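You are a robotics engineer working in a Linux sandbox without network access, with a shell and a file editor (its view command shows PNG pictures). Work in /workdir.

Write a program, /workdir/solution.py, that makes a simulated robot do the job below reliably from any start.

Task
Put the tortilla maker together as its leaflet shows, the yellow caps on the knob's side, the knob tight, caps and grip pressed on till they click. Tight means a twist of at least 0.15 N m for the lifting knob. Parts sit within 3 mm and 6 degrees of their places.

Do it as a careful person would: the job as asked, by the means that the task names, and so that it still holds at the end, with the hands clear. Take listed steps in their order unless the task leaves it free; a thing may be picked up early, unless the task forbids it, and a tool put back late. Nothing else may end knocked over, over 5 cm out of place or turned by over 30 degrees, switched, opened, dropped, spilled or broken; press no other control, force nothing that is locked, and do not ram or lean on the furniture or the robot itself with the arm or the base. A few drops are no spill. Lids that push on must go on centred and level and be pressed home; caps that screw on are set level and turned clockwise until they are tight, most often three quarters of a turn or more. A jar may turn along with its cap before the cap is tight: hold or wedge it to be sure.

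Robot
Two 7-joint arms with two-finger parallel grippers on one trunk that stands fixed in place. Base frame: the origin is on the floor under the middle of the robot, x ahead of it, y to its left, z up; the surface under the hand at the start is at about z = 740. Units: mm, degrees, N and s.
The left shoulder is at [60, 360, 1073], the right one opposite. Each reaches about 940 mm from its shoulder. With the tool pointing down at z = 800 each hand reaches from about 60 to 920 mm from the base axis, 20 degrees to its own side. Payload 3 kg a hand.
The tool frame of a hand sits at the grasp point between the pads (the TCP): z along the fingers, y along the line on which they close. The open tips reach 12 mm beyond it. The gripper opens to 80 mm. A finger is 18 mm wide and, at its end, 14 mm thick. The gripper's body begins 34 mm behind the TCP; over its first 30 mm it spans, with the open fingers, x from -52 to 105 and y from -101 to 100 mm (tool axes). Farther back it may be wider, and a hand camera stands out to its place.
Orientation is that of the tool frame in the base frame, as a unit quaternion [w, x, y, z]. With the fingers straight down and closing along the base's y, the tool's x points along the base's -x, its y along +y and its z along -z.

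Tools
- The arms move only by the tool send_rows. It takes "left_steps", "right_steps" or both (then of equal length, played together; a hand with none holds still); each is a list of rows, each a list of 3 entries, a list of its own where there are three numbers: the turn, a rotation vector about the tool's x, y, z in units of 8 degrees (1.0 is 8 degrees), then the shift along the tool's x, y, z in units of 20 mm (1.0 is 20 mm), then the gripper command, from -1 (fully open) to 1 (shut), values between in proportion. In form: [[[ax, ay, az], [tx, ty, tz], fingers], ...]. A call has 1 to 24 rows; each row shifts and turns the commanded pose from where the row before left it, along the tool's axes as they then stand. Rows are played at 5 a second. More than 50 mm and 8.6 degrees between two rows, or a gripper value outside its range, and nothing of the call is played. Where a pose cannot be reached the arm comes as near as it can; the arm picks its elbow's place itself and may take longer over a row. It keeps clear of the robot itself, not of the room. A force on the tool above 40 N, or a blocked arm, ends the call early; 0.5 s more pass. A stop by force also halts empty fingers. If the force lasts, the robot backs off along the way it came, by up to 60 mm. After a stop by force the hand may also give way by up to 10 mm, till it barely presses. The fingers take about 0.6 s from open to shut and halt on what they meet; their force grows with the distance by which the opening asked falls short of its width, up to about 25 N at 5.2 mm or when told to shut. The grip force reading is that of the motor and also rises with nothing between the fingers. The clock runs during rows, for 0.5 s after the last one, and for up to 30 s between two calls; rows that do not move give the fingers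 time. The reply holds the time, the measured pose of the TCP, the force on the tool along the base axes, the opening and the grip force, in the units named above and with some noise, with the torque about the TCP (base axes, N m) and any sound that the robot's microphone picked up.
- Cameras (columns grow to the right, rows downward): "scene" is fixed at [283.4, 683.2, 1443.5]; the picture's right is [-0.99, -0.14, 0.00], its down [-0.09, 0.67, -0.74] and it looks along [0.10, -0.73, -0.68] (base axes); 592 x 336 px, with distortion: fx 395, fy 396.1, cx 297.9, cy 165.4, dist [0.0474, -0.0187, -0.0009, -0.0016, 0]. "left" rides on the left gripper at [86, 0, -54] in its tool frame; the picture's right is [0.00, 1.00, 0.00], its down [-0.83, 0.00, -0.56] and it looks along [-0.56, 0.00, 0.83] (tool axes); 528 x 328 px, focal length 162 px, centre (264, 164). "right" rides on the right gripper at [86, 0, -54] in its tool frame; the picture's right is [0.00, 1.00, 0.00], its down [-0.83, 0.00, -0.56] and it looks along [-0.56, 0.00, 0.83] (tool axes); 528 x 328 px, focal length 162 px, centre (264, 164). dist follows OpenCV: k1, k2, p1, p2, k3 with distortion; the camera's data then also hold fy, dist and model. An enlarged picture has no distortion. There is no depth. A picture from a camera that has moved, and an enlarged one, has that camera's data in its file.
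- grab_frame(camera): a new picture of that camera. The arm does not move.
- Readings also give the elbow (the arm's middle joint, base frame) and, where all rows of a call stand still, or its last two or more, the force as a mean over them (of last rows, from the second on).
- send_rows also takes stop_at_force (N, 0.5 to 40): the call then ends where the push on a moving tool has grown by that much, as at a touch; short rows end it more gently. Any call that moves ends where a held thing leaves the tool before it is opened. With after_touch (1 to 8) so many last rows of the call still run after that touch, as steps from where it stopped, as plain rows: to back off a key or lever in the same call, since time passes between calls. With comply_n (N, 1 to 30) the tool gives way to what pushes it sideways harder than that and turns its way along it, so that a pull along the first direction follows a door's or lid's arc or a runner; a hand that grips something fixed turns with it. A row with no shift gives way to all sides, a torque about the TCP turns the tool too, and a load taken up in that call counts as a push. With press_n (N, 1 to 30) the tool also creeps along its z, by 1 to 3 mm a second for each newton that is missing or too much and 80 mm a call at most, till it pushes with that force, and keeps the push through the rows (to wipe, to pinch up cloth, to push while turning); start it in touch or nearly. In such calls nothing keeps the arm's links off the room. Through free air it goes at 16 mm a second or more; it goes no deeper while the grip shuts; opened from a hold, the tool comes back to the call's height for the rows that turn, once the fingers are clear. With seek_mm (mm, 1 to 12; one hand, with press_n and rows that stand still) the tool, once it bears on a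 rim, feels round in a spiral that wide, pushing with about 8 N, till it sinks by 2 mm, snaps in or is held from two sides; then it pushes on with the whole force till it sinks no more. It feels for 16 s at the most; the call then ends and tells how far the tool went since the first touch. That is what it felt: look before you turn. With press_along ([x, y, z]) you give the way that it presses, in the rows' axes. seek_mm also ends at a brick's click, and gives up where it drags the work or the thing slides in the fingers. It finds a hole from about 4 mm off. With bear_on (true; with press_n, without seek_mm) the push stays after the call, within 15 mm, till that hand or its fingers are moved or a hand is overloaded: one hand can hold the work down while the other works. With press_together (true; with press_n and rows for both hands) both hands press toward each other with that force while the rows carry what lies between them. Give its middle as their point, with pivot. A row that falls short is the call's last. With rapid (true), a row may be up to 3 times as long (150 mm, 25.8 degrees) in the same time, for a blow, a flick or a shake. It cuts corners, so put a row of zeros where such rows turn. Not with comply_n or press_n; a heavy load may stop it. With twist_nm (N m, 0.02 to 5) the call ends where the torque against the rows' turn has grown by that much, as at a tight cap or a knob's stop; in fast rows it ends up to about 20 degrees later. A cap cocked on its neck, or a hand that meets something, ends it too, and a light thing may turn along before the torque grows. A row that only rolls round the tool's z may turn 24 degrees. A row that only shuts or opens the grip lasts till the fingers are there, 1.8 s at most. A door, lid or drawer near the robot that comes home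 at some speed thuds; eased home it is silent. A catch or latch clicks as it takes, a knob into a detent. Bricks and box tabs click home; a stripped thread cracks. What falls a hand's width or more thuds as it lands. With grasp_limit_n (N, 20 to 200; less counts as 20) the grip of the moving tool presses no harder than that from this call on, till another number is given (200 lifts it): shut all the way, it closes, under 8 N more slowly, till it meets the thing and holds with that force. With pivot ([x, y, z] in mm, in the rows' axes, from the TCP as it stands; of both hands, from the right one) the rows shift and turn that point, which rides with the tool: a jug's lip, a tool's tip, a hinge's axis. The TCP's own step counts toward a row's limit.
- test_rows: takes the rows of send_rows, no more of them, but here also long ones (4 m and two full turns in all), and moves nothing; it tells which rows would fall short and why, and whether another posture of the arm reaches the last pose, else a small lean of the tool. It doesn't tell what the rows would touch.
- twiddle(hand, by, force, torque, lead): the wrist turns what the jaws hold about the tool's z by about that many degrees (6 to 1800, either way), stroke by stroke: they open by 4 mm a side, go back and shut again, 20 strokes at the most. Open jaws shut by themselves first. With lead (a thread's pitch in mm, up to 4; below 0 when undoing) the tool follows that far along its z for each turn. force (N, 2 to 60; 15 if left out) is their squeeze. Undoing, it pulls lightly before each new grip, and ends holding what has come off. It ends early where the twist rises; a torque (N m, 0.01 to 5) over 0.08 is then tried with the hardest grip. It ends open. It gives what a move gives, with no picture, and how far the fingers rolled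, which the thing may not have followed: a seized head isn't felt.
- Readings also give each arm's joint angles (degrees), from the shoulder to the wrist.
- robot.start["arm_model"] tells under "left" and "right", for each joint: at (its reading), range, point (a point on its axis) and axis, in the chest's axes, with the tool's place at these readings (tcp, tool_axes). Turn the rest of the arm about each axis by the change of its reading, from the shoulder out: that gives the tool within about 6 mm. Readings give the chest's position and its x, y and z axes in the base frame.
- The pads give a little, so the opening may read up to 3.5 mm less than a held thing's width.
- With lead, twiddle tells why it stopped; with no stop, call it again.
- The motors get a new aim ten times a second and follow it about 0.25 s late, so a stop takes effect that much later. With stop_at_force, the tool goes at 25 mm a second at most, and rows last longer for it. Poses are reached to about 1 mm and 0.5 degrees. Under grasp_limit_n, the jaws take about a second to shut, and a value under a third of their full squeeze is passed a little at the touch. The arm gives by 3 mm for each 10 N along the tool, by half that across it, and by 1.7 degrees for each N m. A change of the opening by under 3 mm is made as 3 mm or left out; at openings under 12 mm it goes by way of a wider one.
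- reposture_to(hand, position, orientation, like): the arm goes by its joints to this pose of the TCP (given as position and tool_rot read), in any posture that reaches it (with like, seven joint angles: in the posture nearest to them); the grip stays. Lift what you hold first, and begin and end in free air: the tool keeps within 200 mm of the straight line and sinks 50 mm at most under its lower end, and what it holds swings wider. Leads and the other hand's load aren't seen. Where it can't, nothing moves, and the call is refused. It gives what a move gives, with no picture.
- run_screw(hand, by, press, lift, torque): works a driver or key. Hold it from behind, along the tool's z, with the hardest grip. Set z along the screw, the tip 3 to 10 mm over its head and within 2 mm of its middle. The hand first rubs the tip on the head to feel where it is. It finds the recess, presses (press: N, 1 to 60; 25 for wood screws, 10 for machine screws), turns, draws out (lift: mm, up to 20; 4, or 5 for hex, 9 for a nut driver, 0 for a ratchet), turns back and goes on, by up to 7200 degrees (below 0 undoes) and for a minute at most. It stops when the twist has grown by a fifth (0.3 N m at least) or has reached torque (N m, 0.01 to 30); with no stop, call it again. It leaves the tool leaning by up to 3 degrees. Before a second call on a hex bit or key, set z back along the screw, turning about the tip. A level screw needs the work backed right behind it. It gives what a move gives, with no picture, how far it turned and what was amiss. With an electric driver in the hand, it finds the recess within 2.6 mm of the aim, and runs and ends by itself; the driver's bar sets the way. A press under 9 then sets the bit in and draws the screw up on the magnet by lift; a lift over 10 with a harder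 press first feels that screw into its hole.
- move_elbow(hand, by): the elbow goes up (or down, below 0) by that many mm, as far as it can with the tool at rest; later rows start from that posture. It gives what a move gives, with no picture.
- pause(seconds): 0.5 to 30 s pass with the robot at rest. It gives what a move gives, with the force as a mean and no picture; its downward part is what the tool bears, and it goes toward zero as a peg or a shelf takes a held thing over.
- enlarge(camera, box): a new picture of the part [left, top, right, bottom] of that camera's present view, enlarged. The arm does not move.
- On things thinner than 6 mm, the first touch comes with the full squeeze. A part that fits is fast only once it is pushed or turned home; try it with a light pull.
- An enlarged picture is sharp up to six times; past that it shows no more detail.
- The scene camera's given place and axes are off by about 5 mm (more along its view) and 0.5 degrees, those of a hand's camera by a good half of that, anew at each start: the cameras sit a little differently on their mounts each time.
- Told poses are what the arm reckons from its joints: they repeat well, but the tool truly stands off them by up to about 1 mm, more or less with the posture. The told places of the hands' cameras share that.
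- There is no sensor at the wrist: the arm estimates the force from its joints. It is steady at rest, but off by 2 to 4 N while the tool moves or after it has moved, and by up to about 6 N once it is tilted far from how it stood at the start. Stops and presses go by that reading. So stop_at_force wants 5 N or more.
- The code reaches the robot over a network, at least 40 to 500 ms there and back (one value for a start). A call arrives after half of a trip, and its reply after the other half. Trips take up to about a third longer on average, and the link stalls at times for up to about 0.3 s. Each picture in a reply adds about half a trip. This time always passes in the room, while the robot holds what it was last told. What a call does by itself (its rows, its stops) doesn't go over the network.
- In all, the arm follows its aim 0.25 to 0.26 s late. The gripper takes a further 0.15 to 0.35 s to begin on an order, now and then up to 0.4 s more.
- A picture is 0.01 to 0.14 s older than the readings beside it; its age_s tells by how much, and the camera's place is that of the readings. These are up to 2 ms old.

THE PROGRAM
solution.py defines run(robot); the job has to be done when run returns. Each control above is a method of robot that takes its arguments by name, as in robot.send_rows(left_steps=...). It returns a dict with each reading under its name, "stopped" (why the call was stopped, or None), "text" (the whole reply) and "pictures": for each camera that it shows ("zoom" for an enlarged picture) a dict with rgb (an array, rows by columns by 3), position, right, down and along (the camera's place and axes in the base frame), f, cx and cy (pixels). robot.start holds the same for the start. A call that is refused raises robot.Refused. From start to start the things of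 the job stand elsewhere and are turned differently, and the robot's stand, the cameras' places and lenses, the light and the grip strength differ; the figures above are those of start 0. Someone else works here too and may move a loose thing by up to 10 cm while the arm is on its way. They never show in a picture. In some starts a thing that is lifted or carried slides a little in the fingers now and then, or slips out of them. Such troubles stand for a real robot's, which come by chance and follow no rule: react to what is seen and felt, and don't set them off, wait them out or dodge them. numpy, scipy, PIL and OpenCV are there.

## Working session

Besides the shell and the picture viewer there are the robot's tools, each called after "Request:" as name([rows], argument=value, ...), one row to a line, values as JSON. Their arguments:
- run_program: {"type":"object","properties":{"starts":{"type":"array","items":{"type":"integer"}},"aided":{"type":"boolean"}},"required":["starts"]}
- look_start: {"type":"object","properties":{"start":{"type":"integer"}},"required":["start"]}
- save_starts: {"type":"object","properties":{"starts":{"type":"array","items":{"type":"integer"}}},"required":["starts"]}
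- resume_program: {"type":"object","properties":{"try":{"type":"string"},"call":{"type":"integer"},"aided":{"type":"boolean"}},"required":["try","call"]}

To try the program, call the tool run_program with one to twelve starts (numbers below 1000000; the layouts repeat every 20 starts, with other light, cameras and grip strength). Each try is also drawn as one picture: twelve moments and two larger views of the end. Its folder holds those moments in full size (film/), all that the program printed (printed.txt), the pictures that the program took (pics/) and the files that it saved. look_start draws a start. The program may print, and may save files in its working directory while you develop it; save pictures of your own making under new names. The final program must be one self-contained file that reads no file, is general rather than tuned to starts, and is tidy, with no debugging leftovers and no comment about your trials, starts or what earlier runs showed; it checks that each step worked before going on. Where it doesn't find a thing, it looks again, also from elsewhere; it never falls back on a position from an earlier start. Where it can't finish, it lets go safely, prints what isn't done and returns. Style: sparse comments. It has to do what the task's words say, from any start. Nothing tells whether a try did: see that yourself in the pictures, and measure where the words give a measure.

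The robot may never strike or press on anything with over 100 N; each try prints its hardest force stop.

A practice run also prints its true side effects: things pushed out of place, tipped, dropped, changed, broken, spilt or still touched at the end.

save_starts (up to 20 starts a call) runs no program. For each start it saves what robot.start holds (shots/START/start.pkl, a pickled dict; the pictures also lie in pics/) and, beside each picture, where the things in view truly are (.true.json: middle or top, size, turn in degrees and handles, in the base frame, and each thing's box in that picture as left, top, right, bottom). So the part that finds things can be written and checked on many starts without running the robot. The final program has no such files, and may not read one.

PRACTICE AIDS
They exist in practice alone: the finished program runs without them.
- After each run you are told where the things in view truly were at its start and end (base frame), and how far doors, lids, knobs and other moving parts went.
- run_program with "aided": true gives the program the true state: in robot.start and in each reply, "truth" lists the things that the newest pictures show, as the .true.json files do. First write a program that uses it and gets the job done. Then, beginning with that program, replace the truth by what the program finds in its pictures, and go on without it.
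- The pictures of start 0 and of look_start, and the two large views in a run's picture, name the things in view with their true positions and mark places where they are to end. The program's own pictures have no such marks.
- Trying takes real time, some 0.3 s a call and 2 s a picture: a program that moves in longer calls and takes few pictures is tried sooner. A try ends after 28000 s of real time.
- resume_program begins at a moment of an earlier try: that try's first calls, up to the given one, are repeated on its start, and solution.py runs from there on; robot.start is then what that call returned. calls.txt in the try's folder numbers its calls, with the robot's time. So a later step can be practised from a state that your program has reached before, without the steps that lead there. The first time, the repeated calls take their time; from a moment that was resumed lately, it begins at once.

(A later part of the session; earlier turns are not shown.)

```bash
cd /workdir && ls && wc -l src/*.py dev/*.py && cat build.sh && cat dev/x_a.py dev/devtools.py dev/lg.sh
```

```text
build.sh
dev
pics
runs
shots
solution.py
src
start0
view
   100 src/a_geom.py
   125 src/b_shape.py
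   137 src/c_parts.py
   184 src/d_vision.py
   184 src/e_find.py
    86 src/e_kin.py
   261 src/f_arm.py
   103 src/g_look.py
   127 src/h_plan.py
   149 src/i_skill.py
   178 src/j_steps.py
    19 dev/common.py
    62 dev/devtools.py
    16 dev/dims.py
    15 dev/ed.py
    15 dev/layouts.py
    46 dev/lib0.py
    13 dev/mont.py
    13 dev/spy.py
    27 dev/sv.py
    14 dev/t1.py
    16 dev/t10.py
    13 dev/t11.py
    28 dev/t12.py
    14 dev/t13.py
     9 dev/t14.py
    25 dev/t15.py
    33 dev/t16.py
    34 dev/t2.py
    50 dev/t3.py
    27 dev/t4.py
    55 dev/t5.py
    56 dev/t6.py
    24 dev/t7.py
    10 dev/t8.py
    11 dev/t9.py
    23 dev/x_a.py
    15 dev/x_survey.py
  2317 total
#!/bin/bash
cd /workdir
if [ "$1" = final ]; then cat src/*.py | grep -v '# DEV$' | sed -e :a -e '/^\n*$/{$d;N;ba' -e '}' > solution.py
else cat src/*.py dev/devtools.py "$@" > solution.py; fi
python3 -m py_compile solution.py && rm -rf __pycache__ && wc -l solution.py
RESUME=None
def run(robot):
    robot=Spy(robot)
    try:
        first=0
        if RESUME:
            w=restore(robot,f'/workdir/runs/{RESUME[0]}/cp_{RESUME[1]}.pkl'); first=RESUME[1]
        else:
            w=World(robot)
            for arm in w.arms.values():
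                arm.park(); arm.calibrate()
            survey(w)
        for k,(name,step,*args) in list(enumerate(STEPS))[first:]:
            checkpoint(w,k)
            for i in range(3):
                try: step(w,*args); break
                except Failed as e:
                    log('FAILED',name,repr(e),traceback.format_exc()); print(name,repr(e))
                    if i==2: raise
                    recover(w)
        for arm in w.arms.values(): arm.park()
    except Exception as e:
        log(traceback.format_exc()); print('FAIL',repr(e))
import pickle, os, time, traceback, re
np.set_printoptions(precision=2,suppress=True,linewidth=250)
class Spy:
    def __init__(self, robot):
        global SPY; SPY=self
        self._r=robot; self.start=robot.start; self.Refused=robot.Refused; self.truths=[robot.start.get('truth')]; self.n=0; self.last=robot.start; self.t0=time.time(); self.clock=0
    def __getattr__(self,name):
        f=getattr(self._r,name)
        def g(**k):
            self.n+=1
            try: r=f(**k)
            except self.Refused as e:
                log('REFUSED',name,str(e)[:200]); raise
            self.last=r; self.clock=r.get('clock',self.clock)
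            if r.get('pictures'): self.truths.append(r.get('truth'))
            elif brief(r): log('  >',name,brief(r))
            with open('raw.txt','a') as o: o.write(f"#{self.n} {name} { {a:b for a,b in k.items() if 'steps' not in a} }\n{r['text']}\n")
            return r
        return g
def brief(r):
    return ' | '.join(l for l in r['text'].split('\n') if l and not re.match(r'(left_|right_|chest|clock|.* joints allow)',l))[:300].replace('the commanded pose','')[:130]
def log(*a):
    with open('log.txt','a') as o: o.write(f'[{SPY.n} {SPY.clock:.0f}s r{time.time()-SPY.t0:.0f}] '+' '.join(f'{x:.2f}' if isinstance(x,float) else str(x) for x in a)+'\n')
def draw(v,items,screens=(),k=1):
    im=cv2.resize(v.rgb[:,:,::-1],None,fx=k,fy=k).copy()
    for shape,T in items:
        t=v.trace(shape,T,0.9,screens)
        if not t: continue
        uv=(v.project(apply(T,t['points']))+0.5)*k-0.5
        ok=(np.abs(t['offset'])<np.maximum(0.6/t['size'],1))&(t['sure']>0.3)
        for p,o in zip(uv,ok): cv2.circle(im,tuple(int(round(a*16)) for a in p),16,(0,255,0) if o else (255,0,255),-1,cv2.LINE_AA,4)
    return im[::-1,::-1].copy()
def pack(views):
    return [dict(png=cv2.imencode('.png',v.rgb)[1],f=v.f,c=v.centre+.5,pose=v.pose,tool=v.hand.pose,gap=round(2*abs(v.hand.shape.pieces[0][:,1]).min()),tint=v.tint) for v in views]
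def pack_things(things):
    return [(t.kind,t.pose,t.seated,None if t.shape is SHAPES.get(t.kind) else t.shape.__dict__) for t in things]
def unpack_things(items):
    out=[]
    for k,p,s,d in items:
        sh=None
        if d: sh=Shape(); sh.__dict__.update(d)
        t=Thing(k,p,sh); t.seated=s; out.append(t)
    return out
def dump_views(world,views):
    pickle.dump(dict(views=pack(views),things=pack_things(world.things),area=world.area),open(f'views_{SPY.n}.pkl','wb'))
NSHOW=[0]
def show(world,views,thing,T,score,screens):
    NSHOW[0]+=1
    ims=[draw(v,[(thing.shape,T)],screens) for v in views[-3:]]
    im=np.hstack(ims); cv2.putText(im,f'{SPY.n} {thing.kind} {score:.2f}',(3,320),0,.5,(255,255,0),1)
    name=f'fit_{SPY.n:04d}_{NSHOW[0]:03d}_{thing.kind[:5]}'
    cv2.imwrite(name+'.jpg',im)
    if score<0.65: log('   weak fit',name,score)
def checkpoint(world,name):
    log('CHECKPOINT',name)
    pickle.dump(dict(things=pack_things(world.things),area=world.area,n=SPY.n,arms={h:dict(mount=a.mount,told_mount=a.told_mount,tint=a.tint,opening=a.opening,aim=a.aim) for h,a in world.arms.items()},
        start={k:v for k,v in SPY.start.items()}),open(f'cp_{name}.pkl','wb'))
def restore(robot,path):
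    d=pickle.load(open(path,'rb')); robot.start={**d['start'],**{k:v for k,v in robot.start.items() if k!='pictures'}}; robot.n=d['n']
    w=World(robot); w.things=unpack_things(d['things']); w.area=d['area']
    for h,a in w.arms.items(): a.__dict__.update(d['arms'][h])
    return w
#!/bin/bash
# lg.sh run [n] : tail of log without tracebacks
grep -v -E "\] found|^  |^$|weak fit" /workdir/runs/$1/log.txt | cut -c1-${3:-200} | tail -${2:-30}
```

```bash
cd /workdir && cat src/a_geom.py src/b_shape.py src/c_parts.py
```

```text
"""Assembles the tortilla maker with two arms, guided by the hand cameras and by touch."""
import dataclasses
import functools
import itertools

import cv2
import numpy as np
from scipy.spatial.transform import Rotation

TABLE = 740.0
X, Y, Z = np.eye(3)
HANDS = ("left", "right")
SIDE = {"left": 1, "right": -1}
OTHER = {"left": "right", "right": "left"}


class Failed(Exception):
    """A step did not work."""


# ---------------------------------------------------------------- poses

def shift(*p):
    T = np.eye(4)
    T[:3, 3] = p[0] if len(p) == 1 else p
    return T


def turn(axis, degrees):
    T = np.eye(4)
    T[:3, :3] = cv2.Rodrigues(np.radians(degrees) * np.asarray(axis, float))[0]
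    return T


def frame(origin, axes):
    T = shift(origin)
    T[:3, :3] = Rotation.from_matrix(np.transpose(axes)).as_matrix()
    return T


def motion(v):
    """Pose from three shifts (mm) and a rotation vector (degrees)."""
    T = turn(v[3:6], 1.0)
    T[:3, 3] = v[:3]
    return T


def inv(T):
    out = np.eye(4)
    out[:3, :3] = T[:3, :3].T
    out[:3, 3] = -T[:3, 3] @ T[:3, :3]
    return out


def apply(T, points):
    return np.asarray(points, float) @ T[:3, :3].T + T[:3, 3]


def unit(v):
    return v / np.maximum(np.linalg.norm(v, axis=-1, keepdims=True), 1e-9)


def rotvec(T):
    return Rotation.from_matrix(T[:3, :3]).as_rotvec(degrees=True)


def angle(A, B):
    return float(np.degrees(np.arccos(np.clip((np.sum(A[:3, :3] * B[:3, :3]) - 1) / 2, -1, 1))))


def distance(A, B):
    return float(np.linalg.norm(A[:3, 3] - B[:3, 3]))


def heading(v):
    return float(np.degrees(np.arctan2(v[1], v[0])))


def lean(a, b):
    return float(np.degrees(np.arccos(np.clip(unit(a) @ unit(b), -1, 1))))


def pinch(point, yaw=0.0, pitch=0.0):
    """A tool pose with the fingers down. The camera faces yaw; pitch raises it."""
    return shift(point) @ turn(Z, yaw) @ turn(Y, 180 + pitch)


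def backed(T, way):
    return T @ shift(0, 0, -way)


def raised(T, height):
    return shift(0, 0, height) @ T


def between(A, B, count):
    twist, way = rotvec(inv(A) @ B), B[:3, 3] - A[:3, 3]
    return [shift(way * k / count) @ A @ turn(twist, k / count) for k in range(1, count + 1)]


# ---------------------------------------------------------------- shapes

class Shape:
    """A rigid body as convex solids plus the edges that a camera can see on it."""

    def __init__(self, step=3.0):
        self.step = step
        self.edges = np.zeros((0, 15))  # point, tangent, two face normals, radius, dark side, weight
        self.solids = []
        self.pieces = []
        self.skin = np.zeros((0, 3))

    def solid(self, planes, points):
        self.solids.append(planes)
        self.pieces.append(points)
        self.skin = np.vstack(self.pieces)
        self.lo, self.hi = self.skin.min(0), self.skin.max(0)
        self.middle = (self.lo + self.hi) / 2
        return self

    def add(self, points, tangents, n1, n2, radius=0.0, dark=0, weight=1.0):
        cols = [np.broadcast_to(a, points.shape) for a in (points, tangents, n1, n2, (radius, dark, weight))]
        self.edges = np.vstack([self.edges, np.hstack(cols)])
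        return self

    def line(self, a, b, n1, n2, radius=0.0, dark=0, weight=1.0):
        a, b = np.array(a, float), np.array(b, float)
        count = max(1, round(np.linalg.norm(b - a) / self.step) - 1)
        points = a + np.outer((np.arange(count) + 1) / (count + 1), b - a)
        return self.add(points, unit(b - a), n1, n2, radius, dark, weight)

    def block(self, lo, hi, spacing=9.0):
        lo, hi = np.minimum(lo, hi), np.maximum(lo, hi)
        axes = [np.linspace(a, b, int(np.ceil((b - a) / spacing)) + 1) for a, b in zip(lo, hi)]
        grid = np.stack(np.meshgrid(*axes), -1).reshape(-1, 3)
        return self.solid(np.c_[np.vstack([np.eye(3), -np.eye(3)]), np.r_[-hi, lo]],
                          grid[((grid == lo) | (grid == hi)).any(1)])

    def cage(self, lo, hi, radius=0.0, skip=()):
        """The edges of a block, but for those of the faces whose normals are in skip."""
        middle, half = np.add(lo, hi) / 2, np.subtract(hi, lo) / 2
        for k, s, t in itertools.product(range(3), (-1, 1), (-1, 1)):
            along, n1, n2 = np.eye(3)[k], s * np.eye(3)[k - 1], t * np.eye(3)[k - 2]
            if not any(max(n1 @ n, n2 @ n) > 0.5 for n in skip):
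                c = middle + (n1 + n2) * (half - radius)
                self.line(c - along * half, c + along * half, n1, n2, radius)
        return self

    def box(self, lo, hi, radius=0.0, skip=()):
        return self.cage(lo, hi, radius, skip).block(lo, hi)

    def recess(self, x0, y0, x1, y1, z, weight=1.0):
        corners = np.array([(x0, y0, z), (x1, y0, z), (x1, y1, z), (x0, y1, z)], float)
        for a, b in zip(corners, np.roll(corners, -1, 0)):
            self.line(a, b, Z, Z, dark=1, weight=weight)
        return self

    def circle(self, centre, normal, radius, hole=False, weight=1.0):
        count = max(16, round(2 * np.pi * radius / self.step))
        a = (np.arange(count) + 0.5) * 2 * np.pi / count
        u = np.roll(normal, 1)
        out = np.outer(np.cos(a), u) + np.outer(np.sin(a), np.cross(normal, u))
        return self.add(np.array(centre) + radius * out, np.cross(normal, out), normal,
                        normal if hole else out, dark=int(hole), weight=weight)

    def rod(self, foot, axis, length, radius, rims=(True, True)):
        foot = np.array(foot, float)
        ends = (foot, foot + axis * length)
        self.line(*ends, 0 * X, 0 * X, radius).line(*ends[::-1], 0 * X, 0 * X, radius)
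        for end, sign, shown in zip(ends, (-1, 1), rims):
            if shown:
                self.circle(end, sign * axis, radius)
        a = np.arange(12) * np.pi / 6
        u = np.roll(axis, 1)
        out = np.outer(np.cos(a), u) + np.outer(np.sin(a), np.cross(axis, u))
        planes = np.c_[np.vstack([out, axis, -axis]), np.r_[-out @ foot - 0.97 * radius, -axis @ ends[1], axis @ foot]]
        rings = [foot + axis * s + radius * out for s in np.linspace(0, length, int(length / 9) + 2)]
        return self.solid(planes, np.vstack(rings))

    def join(self, other, T, solid=True):
        vectors = [other.edges[:, k:k + 3] @ T[:3, :3].T for k in (3, 6, 9)]
        self.edges = np.vstack([self.edges, np.hstack([apply(T, other.edges[:, :3]), *vectors, other.edges[:, 12:]])])
        for planes, points in zip(other.placed(T), other.pieces) if solid else ():
            self.solid(planes, apply(T, points))
        return self

    def placed(self, T):
        back = inv(T)
        return [planes @ back for planes in self.solids]

    def seen_from(self, eye):
        """Rows of the edges that face the eye, and their points on the outline."""
        point, tangent, n1, n2 = (self.edges[:, k:k + 3] for k in (0, 3, 6, 9))
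        view = unit(eye - point)
        f1, f2 = np.sum(n1 * view, 1), np.sum(n2 * view, 1)
        curved = ~n1.any(1)
        across = unit(np.cross(tangent, view))
        across *= np.where(curved | (np.sum(across * (n1 + n2), 1) > 0), 1, -1)[:, None]
        out = np.where((np.minimum(f1, f2) > 0.02)[:, None], unit(n1 + n2), across)
        point = point + out * self.edges[:, 12:13]
        rows = np.flatnonzero((curved | (np.maximum(f1, f2) > 0.12)) & (np.abs(np.sum(tangent * view, 1)) < 0.97))
        rows = rows[~hidden(point[rows], eye, self.solids, -0.5)]
        return rows, point[rows]


def hidden(points, eye, solids, margin=0.0):
    """Which points have one of the solids between them and the eye."""
    out = np.zeros(len(points), bool)
    for planes in solids:
        a = points @ planes[:, :3].T + planes[:, 3] - margin
        b = planes[:, :3] @ eye + planes[:, 3] - margin
        t = a / np.where(a == b, 1e-9, a - b)
        enter = np.where(a > 0, np.where(b > 0, 2, t), 0).max(1)
        leave = np.where((a <= 0) & (b > 0), t, 1).min(1)
        out |= enter < leave
    return out


def clearances(points, solids):
    out = np.full(len(points), 1e3)
    for planes in solids:
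        out = np.minimum(out, (planes[:, :3] @ points.T + planes[:, 3:]).max(0))
    return out


# ---------------------------------------------------------------- the parts
# The base's frame: x toward the notch and the knob, y toward the short posts, z up from the table.

def cross_hole(shape, half, y, z):
    for s in (-1, 1):
        shape.circle((s * half, y, z), s * X, 4.5, hole=True, weight=1.5)
    return shape


def base_shape():
    shape = Shape(3).cage((-85, -125, 0), (85, 125, 24), skip=(Z, -Z)).block((-85, -125, 0), (85, 125, 20))
    for s in (-1, 1):
        shape.block((-85, s * 71, 0), (85, s * 125, 24)).block((71, s * 16, 0), (85, s * 71, 24))
        shape.line((-85, s * 125, 24), (85, s * 125, 24), Z, s * Y).line((85, s * 16, 24), (85, s * 125, 24), Z, X)
        for t in (-1, 1):
            shape.recess(s * 26 - 7.2, t * 103 - 11.2, s * 26 + 7.2, t * 103 + 11.2, 24, weight=2)
    shape.block((-85, -71, 0), (-71, 71, 24)).line((-85, -125, 24), (-85, 125, 24), Z, -X)
    pocket = [(85, 16), (71, 16), (71, 71), (-71, 71), (-71, -71), (71, -71), (71, -16), (85, -16)]
    for a, b in zip(pocket, pocket[1:]):
        shape.line((*a, 24), (*b, 24), Z, Z, dark=1, weight=0.4)
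    return shape.line((85, -16, 20), (85, 16, 20), Z, X, weight=0.4)


def liner_shape():
    return (Shape(3).box((-70, -70, 0), (70, 70, 4), 0.3, skip=(-Z,))
            .box((70, -15, 0), (98, 15, 4), 0.3, skip=(-Z, -X)).box((91, -14.7, 4), (98, 14.7, 22), 0.6, skip=(-Z,)))


def post_shape(height):
    shape = Shape(2).box((-10, -15, 16), (10, 15, height), 0.8).box((-7, -11, 0), (7, 11, 16), 0.3, skip=(Z,))
    return cross_hole(shape, 10, 0, height - 17)


def plate_shape():
    shape = Shape(3).box((-80, -87, 0), (80, 86, 20), 0.8, skip=(-Z,)).box((-14.8, -81, 20), (14.8, 118, 45), 0.8)
    return cross_hole(shape, 14.8, 103, 33).rod((55, -51, 20), Z, 11, 2.5, (False, True))


def lever_shape():
    shape = Shape(3).box((-15, -118, 0), (15, 125, 22), 0.8).rod((0, 125, 11), Y, 24, 7, (False, True))
    return cross_hole(shape, 15, -103, 11)


def holder_shape():
    shape = Shape(4).box((-95, -22, 0), (95, 22, 21), skip=(-Z,))
    for x in (-72, -24, 24, 72):
        shape.recess(x - 8, -12, x + 8, 12, 21)
    return shape


def rest_shape():
    shape = Shape(4).box((-100, -60, 0), (100, 60, 6), skip=(-Z,))
    rails = [(-12, 12, 39, 12, 11)] + [r for y in (-43, -3) for r in ((48, 56, y, 9.5, 10), (-62, -20, y, 4.5, 15))]
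    for (x0, x1, y, inner, top), s in itertools.product(rails, (-1, 1)):
        shape.block((x0, y + s * inner, 6), (x1, y + s * (inner + 3), top))
    for kind, T in ON_REST:
        shape.join(SHAPES[kind], T, solid=False)
    return shape


def leaflet_shape():
    """The leaning board, with y along its foot and z up its face."""
    return Shape(6).cage((0, -210, 0), (0.1, 210, 297), skip=(X,)).block((0, -210, 0), (14, 210, 297), 20)


@functools.cache
def hand_shape(opening):
    shape = Shape()
    for s, (half, thick, z0, z1) in itertools.product((-1, 1), ((9, 14.4, -5, 11.3), (10, 22, -18, -5), (10.5, 27, -34, -18))):
        shape.block((-half, s * opening / 2, z0), (half, s * (opening / 2 + thick), z1), 4)
    for lo, hi in (((-20, -101, -60), (20, 101, -34)), ((-30, -103, -140), (30, 103, -60)),
                   ((-52, -19, -87), (-20, 19, -47)), ((68, -16, -87), (107, 16, -47)), ((30, -8, -100), (68, 8, -66))):
        shape.block(lo, hi)
    return shape


def pad_shape(opening):
    """The borders of the dark finger pads, as the hand's own camera sees them."""
    shape, g = Shape(0.8), opening / 2
    for s in (-1, 1):
        for a, b in (((8.79, 9.36, -4), (8.79, 9.36, 9)), ((8.8, 8.1, 10.55), (8.8, 1.8, 10.55)),
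                     ((-8.8, 1.5, -4.56), (-8.8, 7.8, -4.56)), ((-7, 7.975, -5), (7, 7.975, -5))):
            shape.line((a[0], s * (g + a[1]), a[2]), (b[0], s * (g + b[1]), b[2]), X, X, dark=-s)
    return shape


SHAPES = {
    "base": base_shape(), "liner": liner_shape(), "short post": post_shape(66), "tall post": post_shape(90),
    "plate": plate_shape(), "lever": lever_shape(), "holder": holder_shape(), "leaflet": leaflet_shape(),
    "pin": Shape(1.5).rod((1, 0, 0), X, 17, 9).rod((18, 0, 0), X, 72.3, 4, (False, True)).rod((90.3, 0, 0), X, 11, 2.8, (False, True)),
    "cap": Shape(1.2).rod((0, 0, 0), X, 17.4, 8.95).circle((0, 0, 0), -X, 3.85, hole=True, weight=0.5),
    "grip": Shape(2).rod((0, 0, 0), X, 54, 13).circle((0, 0, 0), -X, 8.1, hole=True).circle((60, 0, 0), X, 8.7),
    "knob": Shape(1.5).rod((0, 0, 0), Z, 10, 9.9, (True, False)).rod((0, 0, 14), Z, 10, 14).circle((0, 0, 28), Z, 9, weight=0.3),
}
ON_REST = [("grip", shift(-30, 39, 19))] + [(kind, shift(x, y, 15)) for kind, x in (("pin", -90), ("cap", 43)) for y in (-43, -3)]
SHAPES["rest"] = rest_shape()
ROUND = {"pin": X, "cap": X, "grip": X, "knob": Z}


def twins(kind):
    """The turns after which a part looks as before."""
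    if kind == "lever":
        return [np.eye(4), shift(0, 0, 22) @ turn(Y, 180)]
    return [np.eye(4), turn(Z, 180)] if kind in ("short post", "tall post", "holder") else [np.eye(4)]


class Thing:
    def __init__(self, kind, pose, shape=None):
        self.kind = kind
        self.pose = pose
        self.shape = shape or SHAPES[kind]
        self.seated = False

    @property
    def middle(self):
        return apply(self.pose, self.shape.middle)

    @property
    def points(self):
        return apply(self.pose, self.shape.skin)

    @property
    def pieces(self):
        return [apply(self.pose, points) for points in self.shape.pieces]

    @property
    def solids(self):
        return self.shape.placed(self.pose)

    def clearance(self, points, radii=0.0, cap=40.0):
        local = apply(inv(self.pose), points)
        radii = np.broadcast_to(radii, len(local))
        outside = np.maximum(self.shape.lo - local, local - self.shape.hi).max(1)
        near = outside - radii < cap
        return float((clearances(local[near], self.shape.solids) - radii[near]).min(initial=cap)) if near.any() else cap
```

```bash
cd /workdir && cat src/d_vision.py src/e_find.py
```

```text
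# ---------------------------------------------------------------- pictures and edge fits

def told_pose(picture):
    return frame(picture["position"], [picture["right"], picture["down"], picture["along"]])


def contrast(slope, dark_side):
    light = slope.mean(-1)
    strength = np.sqrt(light ** 2 + 2 * ((slope - light[..., None]) ** 2).sum(-1))
    return np.where(dark_side * light < 0, 0.25 * strength, strength)


class View:
    def __init__(self, picture, pose, hand=None):
        self.pose = pose
        self.hand = hand
        self.screens = hand.solids[:7] if hand else []
        self.tint = None  # the table's colour to this camera
        self.f = picture["f"]
        self.centre = np.array([picture["cx"], picture["cy"]]) - 0.5
        self.rgb = np.asarray(picture["rgb"])
        self.smooth = cv2.GaussianBlur(self.rgb.astype(np.float32), (0, 0), 0.7)

    def project(self, points):
        p = apply(inv(self.pose), points)
        return p[..., :2] / np.maximum(p[..., 2:], 1) * self.f + self.centre

    def inside(self, uv, margin=2):
        return ((uv >= margin) & (uv <= np.array(self.rgb.shape[1::-1]) - 1 - margin)).all(-1)

    def cover(self, pieces, margin):
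        """The pixels on which these convex sets of points fall."""
        mask = np.zeros(self.rgb.shape[:2], np.uint8)
        for points in pieces:
            points = points[apply(inv(self.pose), points)[:, 2] > 8]
            if len(points):
                cv2.fillConvexPoly(mask, cv2.convexHull(self.project(points).round().astype(np.int32)), 1)
        return cv2.dilate(mask, None, iterations=margin) > 0

    def chroma(self):
        return -np.diff(np.log(self.smooth + 3), axis=2)

    def mask(self, colour):
        warmth, yellowness = np.moveaxis(self.chroma - self.tint, 2, 0)
        redness, light = warmth - 0.52 * yellowness, self.smooth[..., 1]
        grey = (warmth + yellowness < -0.22) & (np.abs(redness) < 0.12)
        if colour == "shade":
            reach = int(self.f / 30) * 2 + 1
            return (light < 0.75 * cv2.morphologyEx(light, cv2.MORPH_CLOSE, np.ones((reach, reach)))) & ~grey & (np.abs(redness + 0.03) < 0.1)
        table = (np.abs(redness) < 0.07) & (np.abs(warmth + yellowness) < 0.17)
        return {"table": table, "other": ~table | (light < 60),
                "walnut": (redness > 0.07) & (redness < 0.3), "red": redness > 0.35, "yellow": redness < -0.13,
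                "white": grey & (light > 85), "steel": grey | (light < 60) & (warmth < 0.03),
                "vivid": np.abs(redness) > 0.09}[colour]

    def outline(self, shape, T, screens=()):
        """Rows and body-frame points of the shape's edges that show in this picture."""
        eye = self.pose[:3, 3]
        rows, points = shape.seen_from(apply(inv(T), eye))
        world = apply(T, points)
        keep = self.inside(self.project(world), 4)
        keep[keep] = ~hidden(world[keep], eye, self.screens + list(screens))
        return rows[keep], points[keep]

    def trace(self, shape, T, reach, screens=()):
        """Finds, across each visible edge and up to reach mm from it, the nearest strong step."""
        rows, points = self.outline(shape, T, screens)
        if not len(rows):
            return None
        edges = shape.edges[rows]
        world = apply(T, points)
        uv = self.project(world)
        run = self.project(apply(T, points + 0.1 * edges[:, 3:6])) - uv
        normal = unit(run)[:, ::-1] * (-1, 1)
        size = apply(inv(self.pose), world)[:, 2] / self.f
        width = np.maximum(reach / size, 1.5)
        pitch = max(0.5, np.median(width) / 24)
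        steps = np.arange(-int(width.max() / pitch) - 4, int(width.max() / pitch) + 5) * pitch
        spread = np.linspace(-10, 10, 5) * np.clip(size, 0.6, 2)[:, None]
        grid = uv[:, None, None] + spread[:, :, None, None] * run[:, None, None] + steps[:, None] * normal[:, None, None]
        strips = cv2.remap(self.smooth, grid.reshape(len(rows), -1, 2).astype(np.float32), None, cv2.INTER_LINEAR,
                           borderMode=cv2.BORDER_REPLICATE).reshape(len(rows), 5, -1, 3).mean(1)
        strips /= strips.mean(1, keepdims=True) + 25
        k = max(1, round(1 / pitch))
        slope, steps = strips[:, 2 * k:] - strips[:, :-2 * k], steps[k:-k]
        strength = contrast(slope, edges[:, 13:14])
        left, mid, right = strength[:, :-2], strength[:, 1:-1], strength[:, 2:]
        worth = np.sqrt(mid) * (mid >= left) * (mid > right) * np.exp(-(steps[1:-1] / width[:, None]) ** 2)
        pick = np.arange(len(rows)), worth.argmax(1)
        left, mid, right = left[pick], mid[pick], right[pick]
        offset = steps[1:-1][pick[1]] + pitch * np.clip((right - left) / (4 * mid - 2 * left - 2 * right + 1e-9), -1, 1)
        sure = np.clip((mid - 0.025) / 0.075, 0, 1) * (worth.max(1) > 0.03)
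        return {"view": self, "rows": rows, "points": points, "normal": normal, "size": size, "sure": sure,
                "weight": edges[:, 14], "found": uv + offset[:, None] * normal, "offset": offset, "width": width}


def sweep(views, shape, T, moves, blur, screens=()):
    """How well the edges of the shape at T fall on the pictures' edges after each of the moves."""
    total, count = np.zeros(len(moves)), 1e-9
    for view in views:
        rows, points = view.outline(shape, T, screens)
        if len(rows) < 6:
            continue
        thin = slice(None, None, len(rows) // 150 + 1)
        edges, world = shape.edges[rows][thin], apply(T, points[thin])
        sigma = blur * view.f / np.linalg.norm(world.mean(0) - view.pose[:3, 3])
        image = cv2.GaussianBlur(np.log(view.smooth + 25), (0, 0), max(sigma, 0.5))
        ends = np.stack([world, world + edges[:, 3:6] @ T[:3, :3].T])
        uv, ahead = view.project(np.einsum("mij,knj->kmni", moves[:, :3, :3], ends) + moves[:, None, :3, 3])
        across = unit(ahead - uv)[..., ::-1] * (-1, 1) * max(sigma, 1)
        a, b = (cv2.remap(image, (uv + s * across).astype(np.float32), None, cv2.INTER_LINEAR,
                          borderMode=cv2.BORDER_REPLICATE) for s in (1, -1))
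        strength = contrast(a - b, edges[:, 13]) * view.inside(uv)
        total += strength / (strength + 0.15) @ edges[:, 14]
        count += edges[:, 14].sum()
    return total / count


def moves_about(axes, *ranges):
    """All combinations of shifts along and turns about the axes."""
    v = np.stack(np.meshgrid(*ranges), -1).reshape(-1, 6)
    moves = np.tile(np.eye(4), (len(v), 1, 1))
    moves[:, :3, :3], moves[:, :3, 3] = Rotation.from_rotvec(v[:, 3:], degrees=True).as_matrix(), v[:, :3]
    return axes @ moves @ inv(axes)


def span(limit, step):
    return np.arange(-limit, limit + step / 2, step)


def misses(traces, T):
    """Distances, in pixels, from the shape's edges to the steps that were found."""
    return np.concatenate([np.sum((t["view"].project(apply(T, t["points"])) - t["found"]) * t["normal"], 1)
                           for t in traces])


def gather(traces, key):
    return np.concatenate([t[key] for t in traces])


def robust_step(residual, x, sigma, traces, rounds=4):
    """Gauss-Newton step with outliers faded out and a prior of spread sigma about zero."""
    r0 = residual(x)
    free = np.flatnonzero(sigma)
    J = np.stack([(residual(x + 1e-3 * np.eye(len(x))[k]) - r0) / 1e-3 for k in free], 1)
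    trust = gather(traces, "sure") * gather(traces, "weight")
    width = gather(traces, "width")
    prior = np.diag(1 / sigma[free] ** 2)
    dx = np.zeros(len(free))
    for scale in np.linspace(0.7, 0.3, rounds):
        w = trust / (1 + ((r0 + J @ dx) / (scale * width)) ** 2) ** 2 / np.maximum(1, width / 3) ** 2
        dx = -np.linalg.solve(J.T @ (J * w[:, None]) + prior, J.T @ (w * r0) + prior @ x[free])
    x = x.copy()
    x[free] += dx
    return x


def trace_all(views, shape, T, reach, screens=()):
    return [t for t in (v.trace(shape, T, reach, screens) for v in views) if t]


def support(views, shape, T, screens=(), tolerance=0.6):
    """The share of the shape's visible edges that the pictures bear out."""
    traces = trace_all(views, shape, T, 1.5 * tolerance, screens)
    if not traces or len(gather(traces, "rows")) < 8:
        return 0.0
    close = np.abs(gather(traces, "offset")) < np.maximum(tolerance / gather(traces, "size"), 1.0)
    return float(np.average(close * gather(traces, "sure"), weights=gather(traces, "weight")))


def fit(views, shape, T, sigma, reaches=(4, 2, 1, 0.5), screens=(), axes=None):
    """Moves the shape onto its edges. sigma is its freedom along and about the axes (default: the base's)."""
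    axes = shift(apply(T, shape.skin.mean(0))) if axes is None else axes
    rest = inv(axes) @ T
    x = np.zeros(6)
    for reach in reaches:
        traces = trace_all(views, shape, axes @ motion(x) @ rest, reach, screens)
        if traces:
            x = robust_step(lambda v: misses(traces, axes @ motion(v) @ rest), x, np.array(sigma, float), traces)
    T = axes @ motion(x) @ rest
    return T, support(views, shape, T, screens, max(0.6, 0.6 * reaches[-1]))


# ---------------------------------------------------------------- finding things

def table_tint(views):
    """The table's colour: the warmer half of the brighter half of what lies on its plane."""
    spots = np.stack(np.meshgrid(span(180, 12) + 650, span(480, 12), TABLE), -1).reshape(-1, 3)
    samples = []
    for view in views:
        uv = view.project(spots)
        u, v = uv[view.inside(uv)].round().astype(int).T
        if len(u) > 50:
            samples.append(view.chroma[v, u][view.smooth[v, u, 1] >= np.median(view.smooth[v, u, 1])])
    samples = np.vstack(samples)
    tint = np.median(samples[samples[:, 1] > np.median(samples[:, 1])], 0)
    for _ in range(3):
        tint = samples[np.linalg.norm(samples - tint, axis=1) < 0.08].mean(0)
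    return tint


COLOUR = {"base": "walnut", "plate": "walnut", "lever": "walnut", "tall post": "walnut", "short post": "walnut",
          "leaflet": "white", "liner": "white", "holder": "shade", "rest": "other", "grip": "red", "knob": "red",
          "cap": "yellow", "pin": "steel"}
UPRIGHT = np.eye(4)
POST_STANCES = [UPRIGHT, turn(Y, 90), turn(X, 90), turn(X, 180)]
STANCES = {"leaflet": [turn(Y, 30)], "lever": [UPRIGHT, turn(Y, 90)], "short post": POST_STANCES, "tall post": POST_STANCES,
           "cap": [UPRIGHT, turn(Y, 90), turn(Y, -90)], "grip": [UPRIGHT, turn(Y, -90)], "knob": [UPRIGHT, turn(Y, 74), turn(Y, 180)]}
LOOKALIKES = {"base": [turn(Z, 180)], "plate": [turn(Z, 180)], "liner": [turn(Z, a) for a in (90, 180, 270)],
              "lever": [shift(0, 7, 0) @ turn(Z, 180), shift(0, 31, 0) @ turn(Z, 180)],
              "short post": [shift(0, 0, 66) @ turn(X, 180)], "tall post": [shift(0, 0, 90) @ turn(X, 180)],
              "cap": [shift(17.4, 0, 0) @ turn(Z, 180)], "grip": [shift(57, 0, 0) @ turn(Z, 180)]}
REGION = np.array([(150, -660), (1100, 520)])
CELL = 4


def hull(views, colour, corner, size, known=(), cell=CELL, doubt=0.02):
    """For each cell of a grid (z, x, y), the share of the views in which it has the colour."""
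    hits, votes = np.zeros((2, size[2], size[0], size[1]), np.float32)
    for view in views:
        mask = view.mask(colour)
        explained = view.cover([p for t in known if colour in ("vivid", "other", COLOUR.get(t.kind)) for p in t.pieces], 2)
        screened = view.cover([p for t in known for p in t.pieces], 1)
        weight = np.where(explained, 0.05, np.where(screened & ~mask, 0.3, 1.0)) * ~view.cover(view.hand.pieces[:7], 5)
        layers = np.dstack([weight * np.where(explained, 0.4, mask), weight]).astype(np.float32)
        lens = np.array([(view.f, 0, view.centre[0]), (0, view.f, view.centre[1]), (0, 0, 1)]) @ inv(view.pose)[:3]
        for k in range(size[2]):
            to_pixels = np.c_[cell * lens[:, 1], cell * lens[:, 0], lens @ (*corner[:2], corner[2] + cell * k, 1)]
            warped = cv2.warpPerspective(layers, to_pixels, (size[1], size[0]), flags=cv2.INTER_NEAREST | cv2.WARP_INVERSE_MAP)
            hits[k] += warped[..., 0]
            votes[k] += warped[..., 1]
    return hits / (votes + doubt)


@functools.cache
def probes(kind, stance):
    """A stance set on the floor, and points that should and should not have the thing's colour."""
    shape = SHAPES[kind]
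    T = STANCES.get(kind, [UPRIGHT])[stance]
    if kind == "leaflet":
        foot = np.outer(span(205, 10), Y) + Z
        ends = np.array([(x, y, 1) for x in range(3, 20, 2) for y in (-200, 200)])
        return raised(T, 5), np.vstack([foot + 6 * X, ends]), np.vstack([foot - 6 * X, ends * (1, 1.15, 1)])
    if kind == "rest":
        loads = [(-81, -43), (-81, -3), (52, -43), (52, -3), (-20, 39), (20, 39)]
        gaps = [(x, y) for x in (-81, -20, 52) for y in (-23, 16, -62)] + [(85, -43), (85, -3), (-60, 39), (60, 39)]
        return T, *(np.array([(x + d, y + e, 16) for x, y in spots for d in (-4, 4) for e in (-3, 3)]) for spots in (loads, gaps))
    T = T @ shift(-shape.skin.mean(0))
    T = raised(T, -apply(T, shape.skin)[:, 2].min())
    if kind == "holder":
        holes = np.array([(x + dx, dy, 21) for x in (-72, -24, 24, 72) for dx in (-4, 4) for dy in (-7, 0, 7)])
        return T, holes, np.vstack([holes + 17 * X, holes - 17 * X])
    skin, solids = apply(T, shape.skin), shape.placed(T)
    points = np.random.default_rng(0).uniform(skin.min(0) - (9, 9, 0), skin.max(0) + 9, (40000, 3))
    gap, lateral = clearances(points, solids), clearances(points * (1, 1, 0), [p[np.abs(p[:, 2]) < 0.9] for p in solids])
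    return T, points[gap < -0.7][:160], points[(gap > 4) & (gap < 9) & (lateral > -10)][:160]


def alike(kind, A, B, shift_limit, turn_limit):
    shape = SHAPES[kind]
    if np.linalg.norm(apply(A, shape.middle) - apply(B, shape.middle)) > shift_limit:
        return False
    if kind in ROUND:
        return lean(A[:3, :3] @ ROUND[kind], B[:3, :3] @ ROUND[kind]) < turn_limit
    return min(angle(A @ twin, B) for twin in twins(kind)) < turn_limit


def guesses(grid, corner, kind, levels, count):
    """The poses at which the thing best fills the coloured cells."""
    shape = SHAPES[kind]
    large = np.linalg.norm(shape.hi - shape.lo) > 150
    pad = 60 if large else 20
    padded = np.pad(grid, ((0, 26), (pad, pad), (pad, pad)), "edge")
    strides = np.array(padded.strides)[[1, 2, 0]] // padded.itemsize
    yaws = span(40, 2) if kind == "leaflet" else range(0, 360, 4 if large else 15)
    found = []
    for stance, level in itertools.product(range(len(STANCES.get(kind, [UPRIGHT]))), levels):
        pose, inner, outer = probes(kind, stance)
        layer = grid[min(int((level + inner[:, 2].mean()) / CELL), len(grid) - 1)]
        cells = np.argwhere(cv2.dilate(layer, None, iterations=9 if kind in ("holder", "rest") else 1) > 0.55)
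        cells = cells[(cells % 2 == 0).all(1)] if large else cells
        for yaw in yaws if len(cells) else ():
            spun = shift(CELL / 2, CELL / 2, level) @ turn(Z, yaw)
            filled, spilt = (padded.ravel()[((cells + pad) @ strides[:2])[:, None] + (apply(spun, p) // CELL).astype(int) @ strides]
                             for p in (inner, outer))
            score = filled.mean(1) - 0.6 * spilt.mean(1)
            found += [(score[k], (*(corner[:2] + CELL * cells[k]), TABLE + level), yaw, pose) for k in np.argsort(-score)[:3]]
    best = []
    for score, place, yaw, pose in sorted(found, key=lambda f: -f[0]):
        if len(best) == count or score < 0.3 or best and score < best[0][0] - 0.15:
            break
        T = shift(place) @ turn(Z, yaw) @ pose
        if not any(alike(kind, T, U, 15, 25) for _, U in best):
            best.append((score, T))
    return best


def sharpest(views, thing, count=5):
    points = thing.points
    shares = [v.inside(v.project(points)).mean() for v in views]
    showing = [v for v, share in zip(views, shares) if share > 0.4 * max(shares)]
    return sorted(showing, key=lambda v: np.linalg.norm(v.pose[:3, 3] - thing.middle) / v.f)[:count]


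def screens_for(thing, known):
    return [s for t in known if t is not thing and t.kind in SHAPES and t.clearance(thing.points, cap=90) < 90 for s in t.solids]


def settle(views, thing, known):
    """Takes a rough pose to the best one near it. Returns how well that is borne out."""
    views, screens, shape = sharpest(views, thing), screens_for(thing, known), thing.shape
    large = np.linalg.norm(shape.hi - shape.lo) > 150
    slide = span(15, 3) if large else span(6, 2)
    moves = moves_about(shift(thing.middle), slide, slide, 0, 0, 0, span(2, 2) if large else span(14, 7))
    T = moves[np.argmax(sweep(views, shape, thing.pose, moves, 1.5, screens))] @ thing.pose
    results = [fit(views, shape, T, (6, 6, 1, 0.3, 0.3, 6), (4, 2, 1.2), screens)]
    if results[0][1] < 0.85 and thing.kind not in ("rest", "holder", "leaflet"):
        T, score = fit(views, shape, T, (6, 6, 6, 10, 10, 10), (6, 4, 3, 2, 1.2), screens)
        results.append((T, score - 0.04))
    thing.pose, score = max(results, key=lambda r: r[1])
    overlap = -min([t.clearance(thing.points) for t in known if t.kind in SHAPES] + [thing.points[:, 2].min() - TABLE])
    return score if overlap < 6 else 0.0


def search(views, kind, known, area, levels=(0,)):
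    """The likeliest thing of this kind in the area that is not yet known, and how sure that is."""
    corner = np.r_[area[0], TABLE + CELL / 2]
    height = max(levels) + (100 if kind in ("tall post", "short post", "grip") else 52)
    grid = hull(views, COLOUR[kind], corner, (np.r_[area[1] - area[0], height] // CELL).astype(int).tolist(), known)
    best, top, filled = None, 0.0, 0.0
    for filling, T in guesses(grid, corner, kind, levels, 12):
        thing = Thing(kind, T)
        score = settle(views, thing, known)
        if score + filling > top + filled:
            best, top, filled = thing, score, filling
        if top > 0.88:
            break
    for T in [best.pose @ other for other in LOOKALIKES.get(kind, ())] if best else ():
        thing = Thing(kind, T)
        score = settle(views, thing, known)
        if score > top:
            best, top = thing, score
    return best, top


def table_area(views):
    size = (np.ptp(REGION, axis=0) // CELL).tolist()
    top = hull(views, "table", np.r_[REGION[0], TABLE], size + [1])[0] > 0.5
    top = cv2.morphologyEx(top.astype(np.uint8), cv2.MORPH_OPEN, np.ones((5, 5)))
    rows = top.mean(1) > 0.25
    return np.array([REGION[0] + CELL * np.array([rows.argmax(), (top[rows].mean(0) > 0.15).argmax()]), REGION[1]])


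def clutter(views, known, area, cell=12):
    """Blocks around whatever else stands on the table."""
    corner = np.r_[area[0], TABLE + cell / 2]
    grid = hull(views, "vivid", corner, (np.ptp(area, axis=0) // cell).astype(int).tolist() + [12], known, cell, 1.0) > 0.72
    points = corner + cell * np.argwhere(grid & grid[:4].any(0))[:, [1, 2, 0]]
    points = points[clearances(points, [s for t in known for s in t.solids]) > 22]
    tiles = points[:, :2] // (4 * cell)
    groups = [points[(tiles == tile).all(1)] for tile in np.unique(tiles, axis=0)]
    shape = Shape()
    for group in (g for g in groups if len(g) > 3):
        shape.block((*(group.min(0)[:2] - cell / 2), TABLE), group.max(0) + cell / 2, 24)
    return [Thing("clutter", np.eye(4), shape)] if shape.solids else []
```

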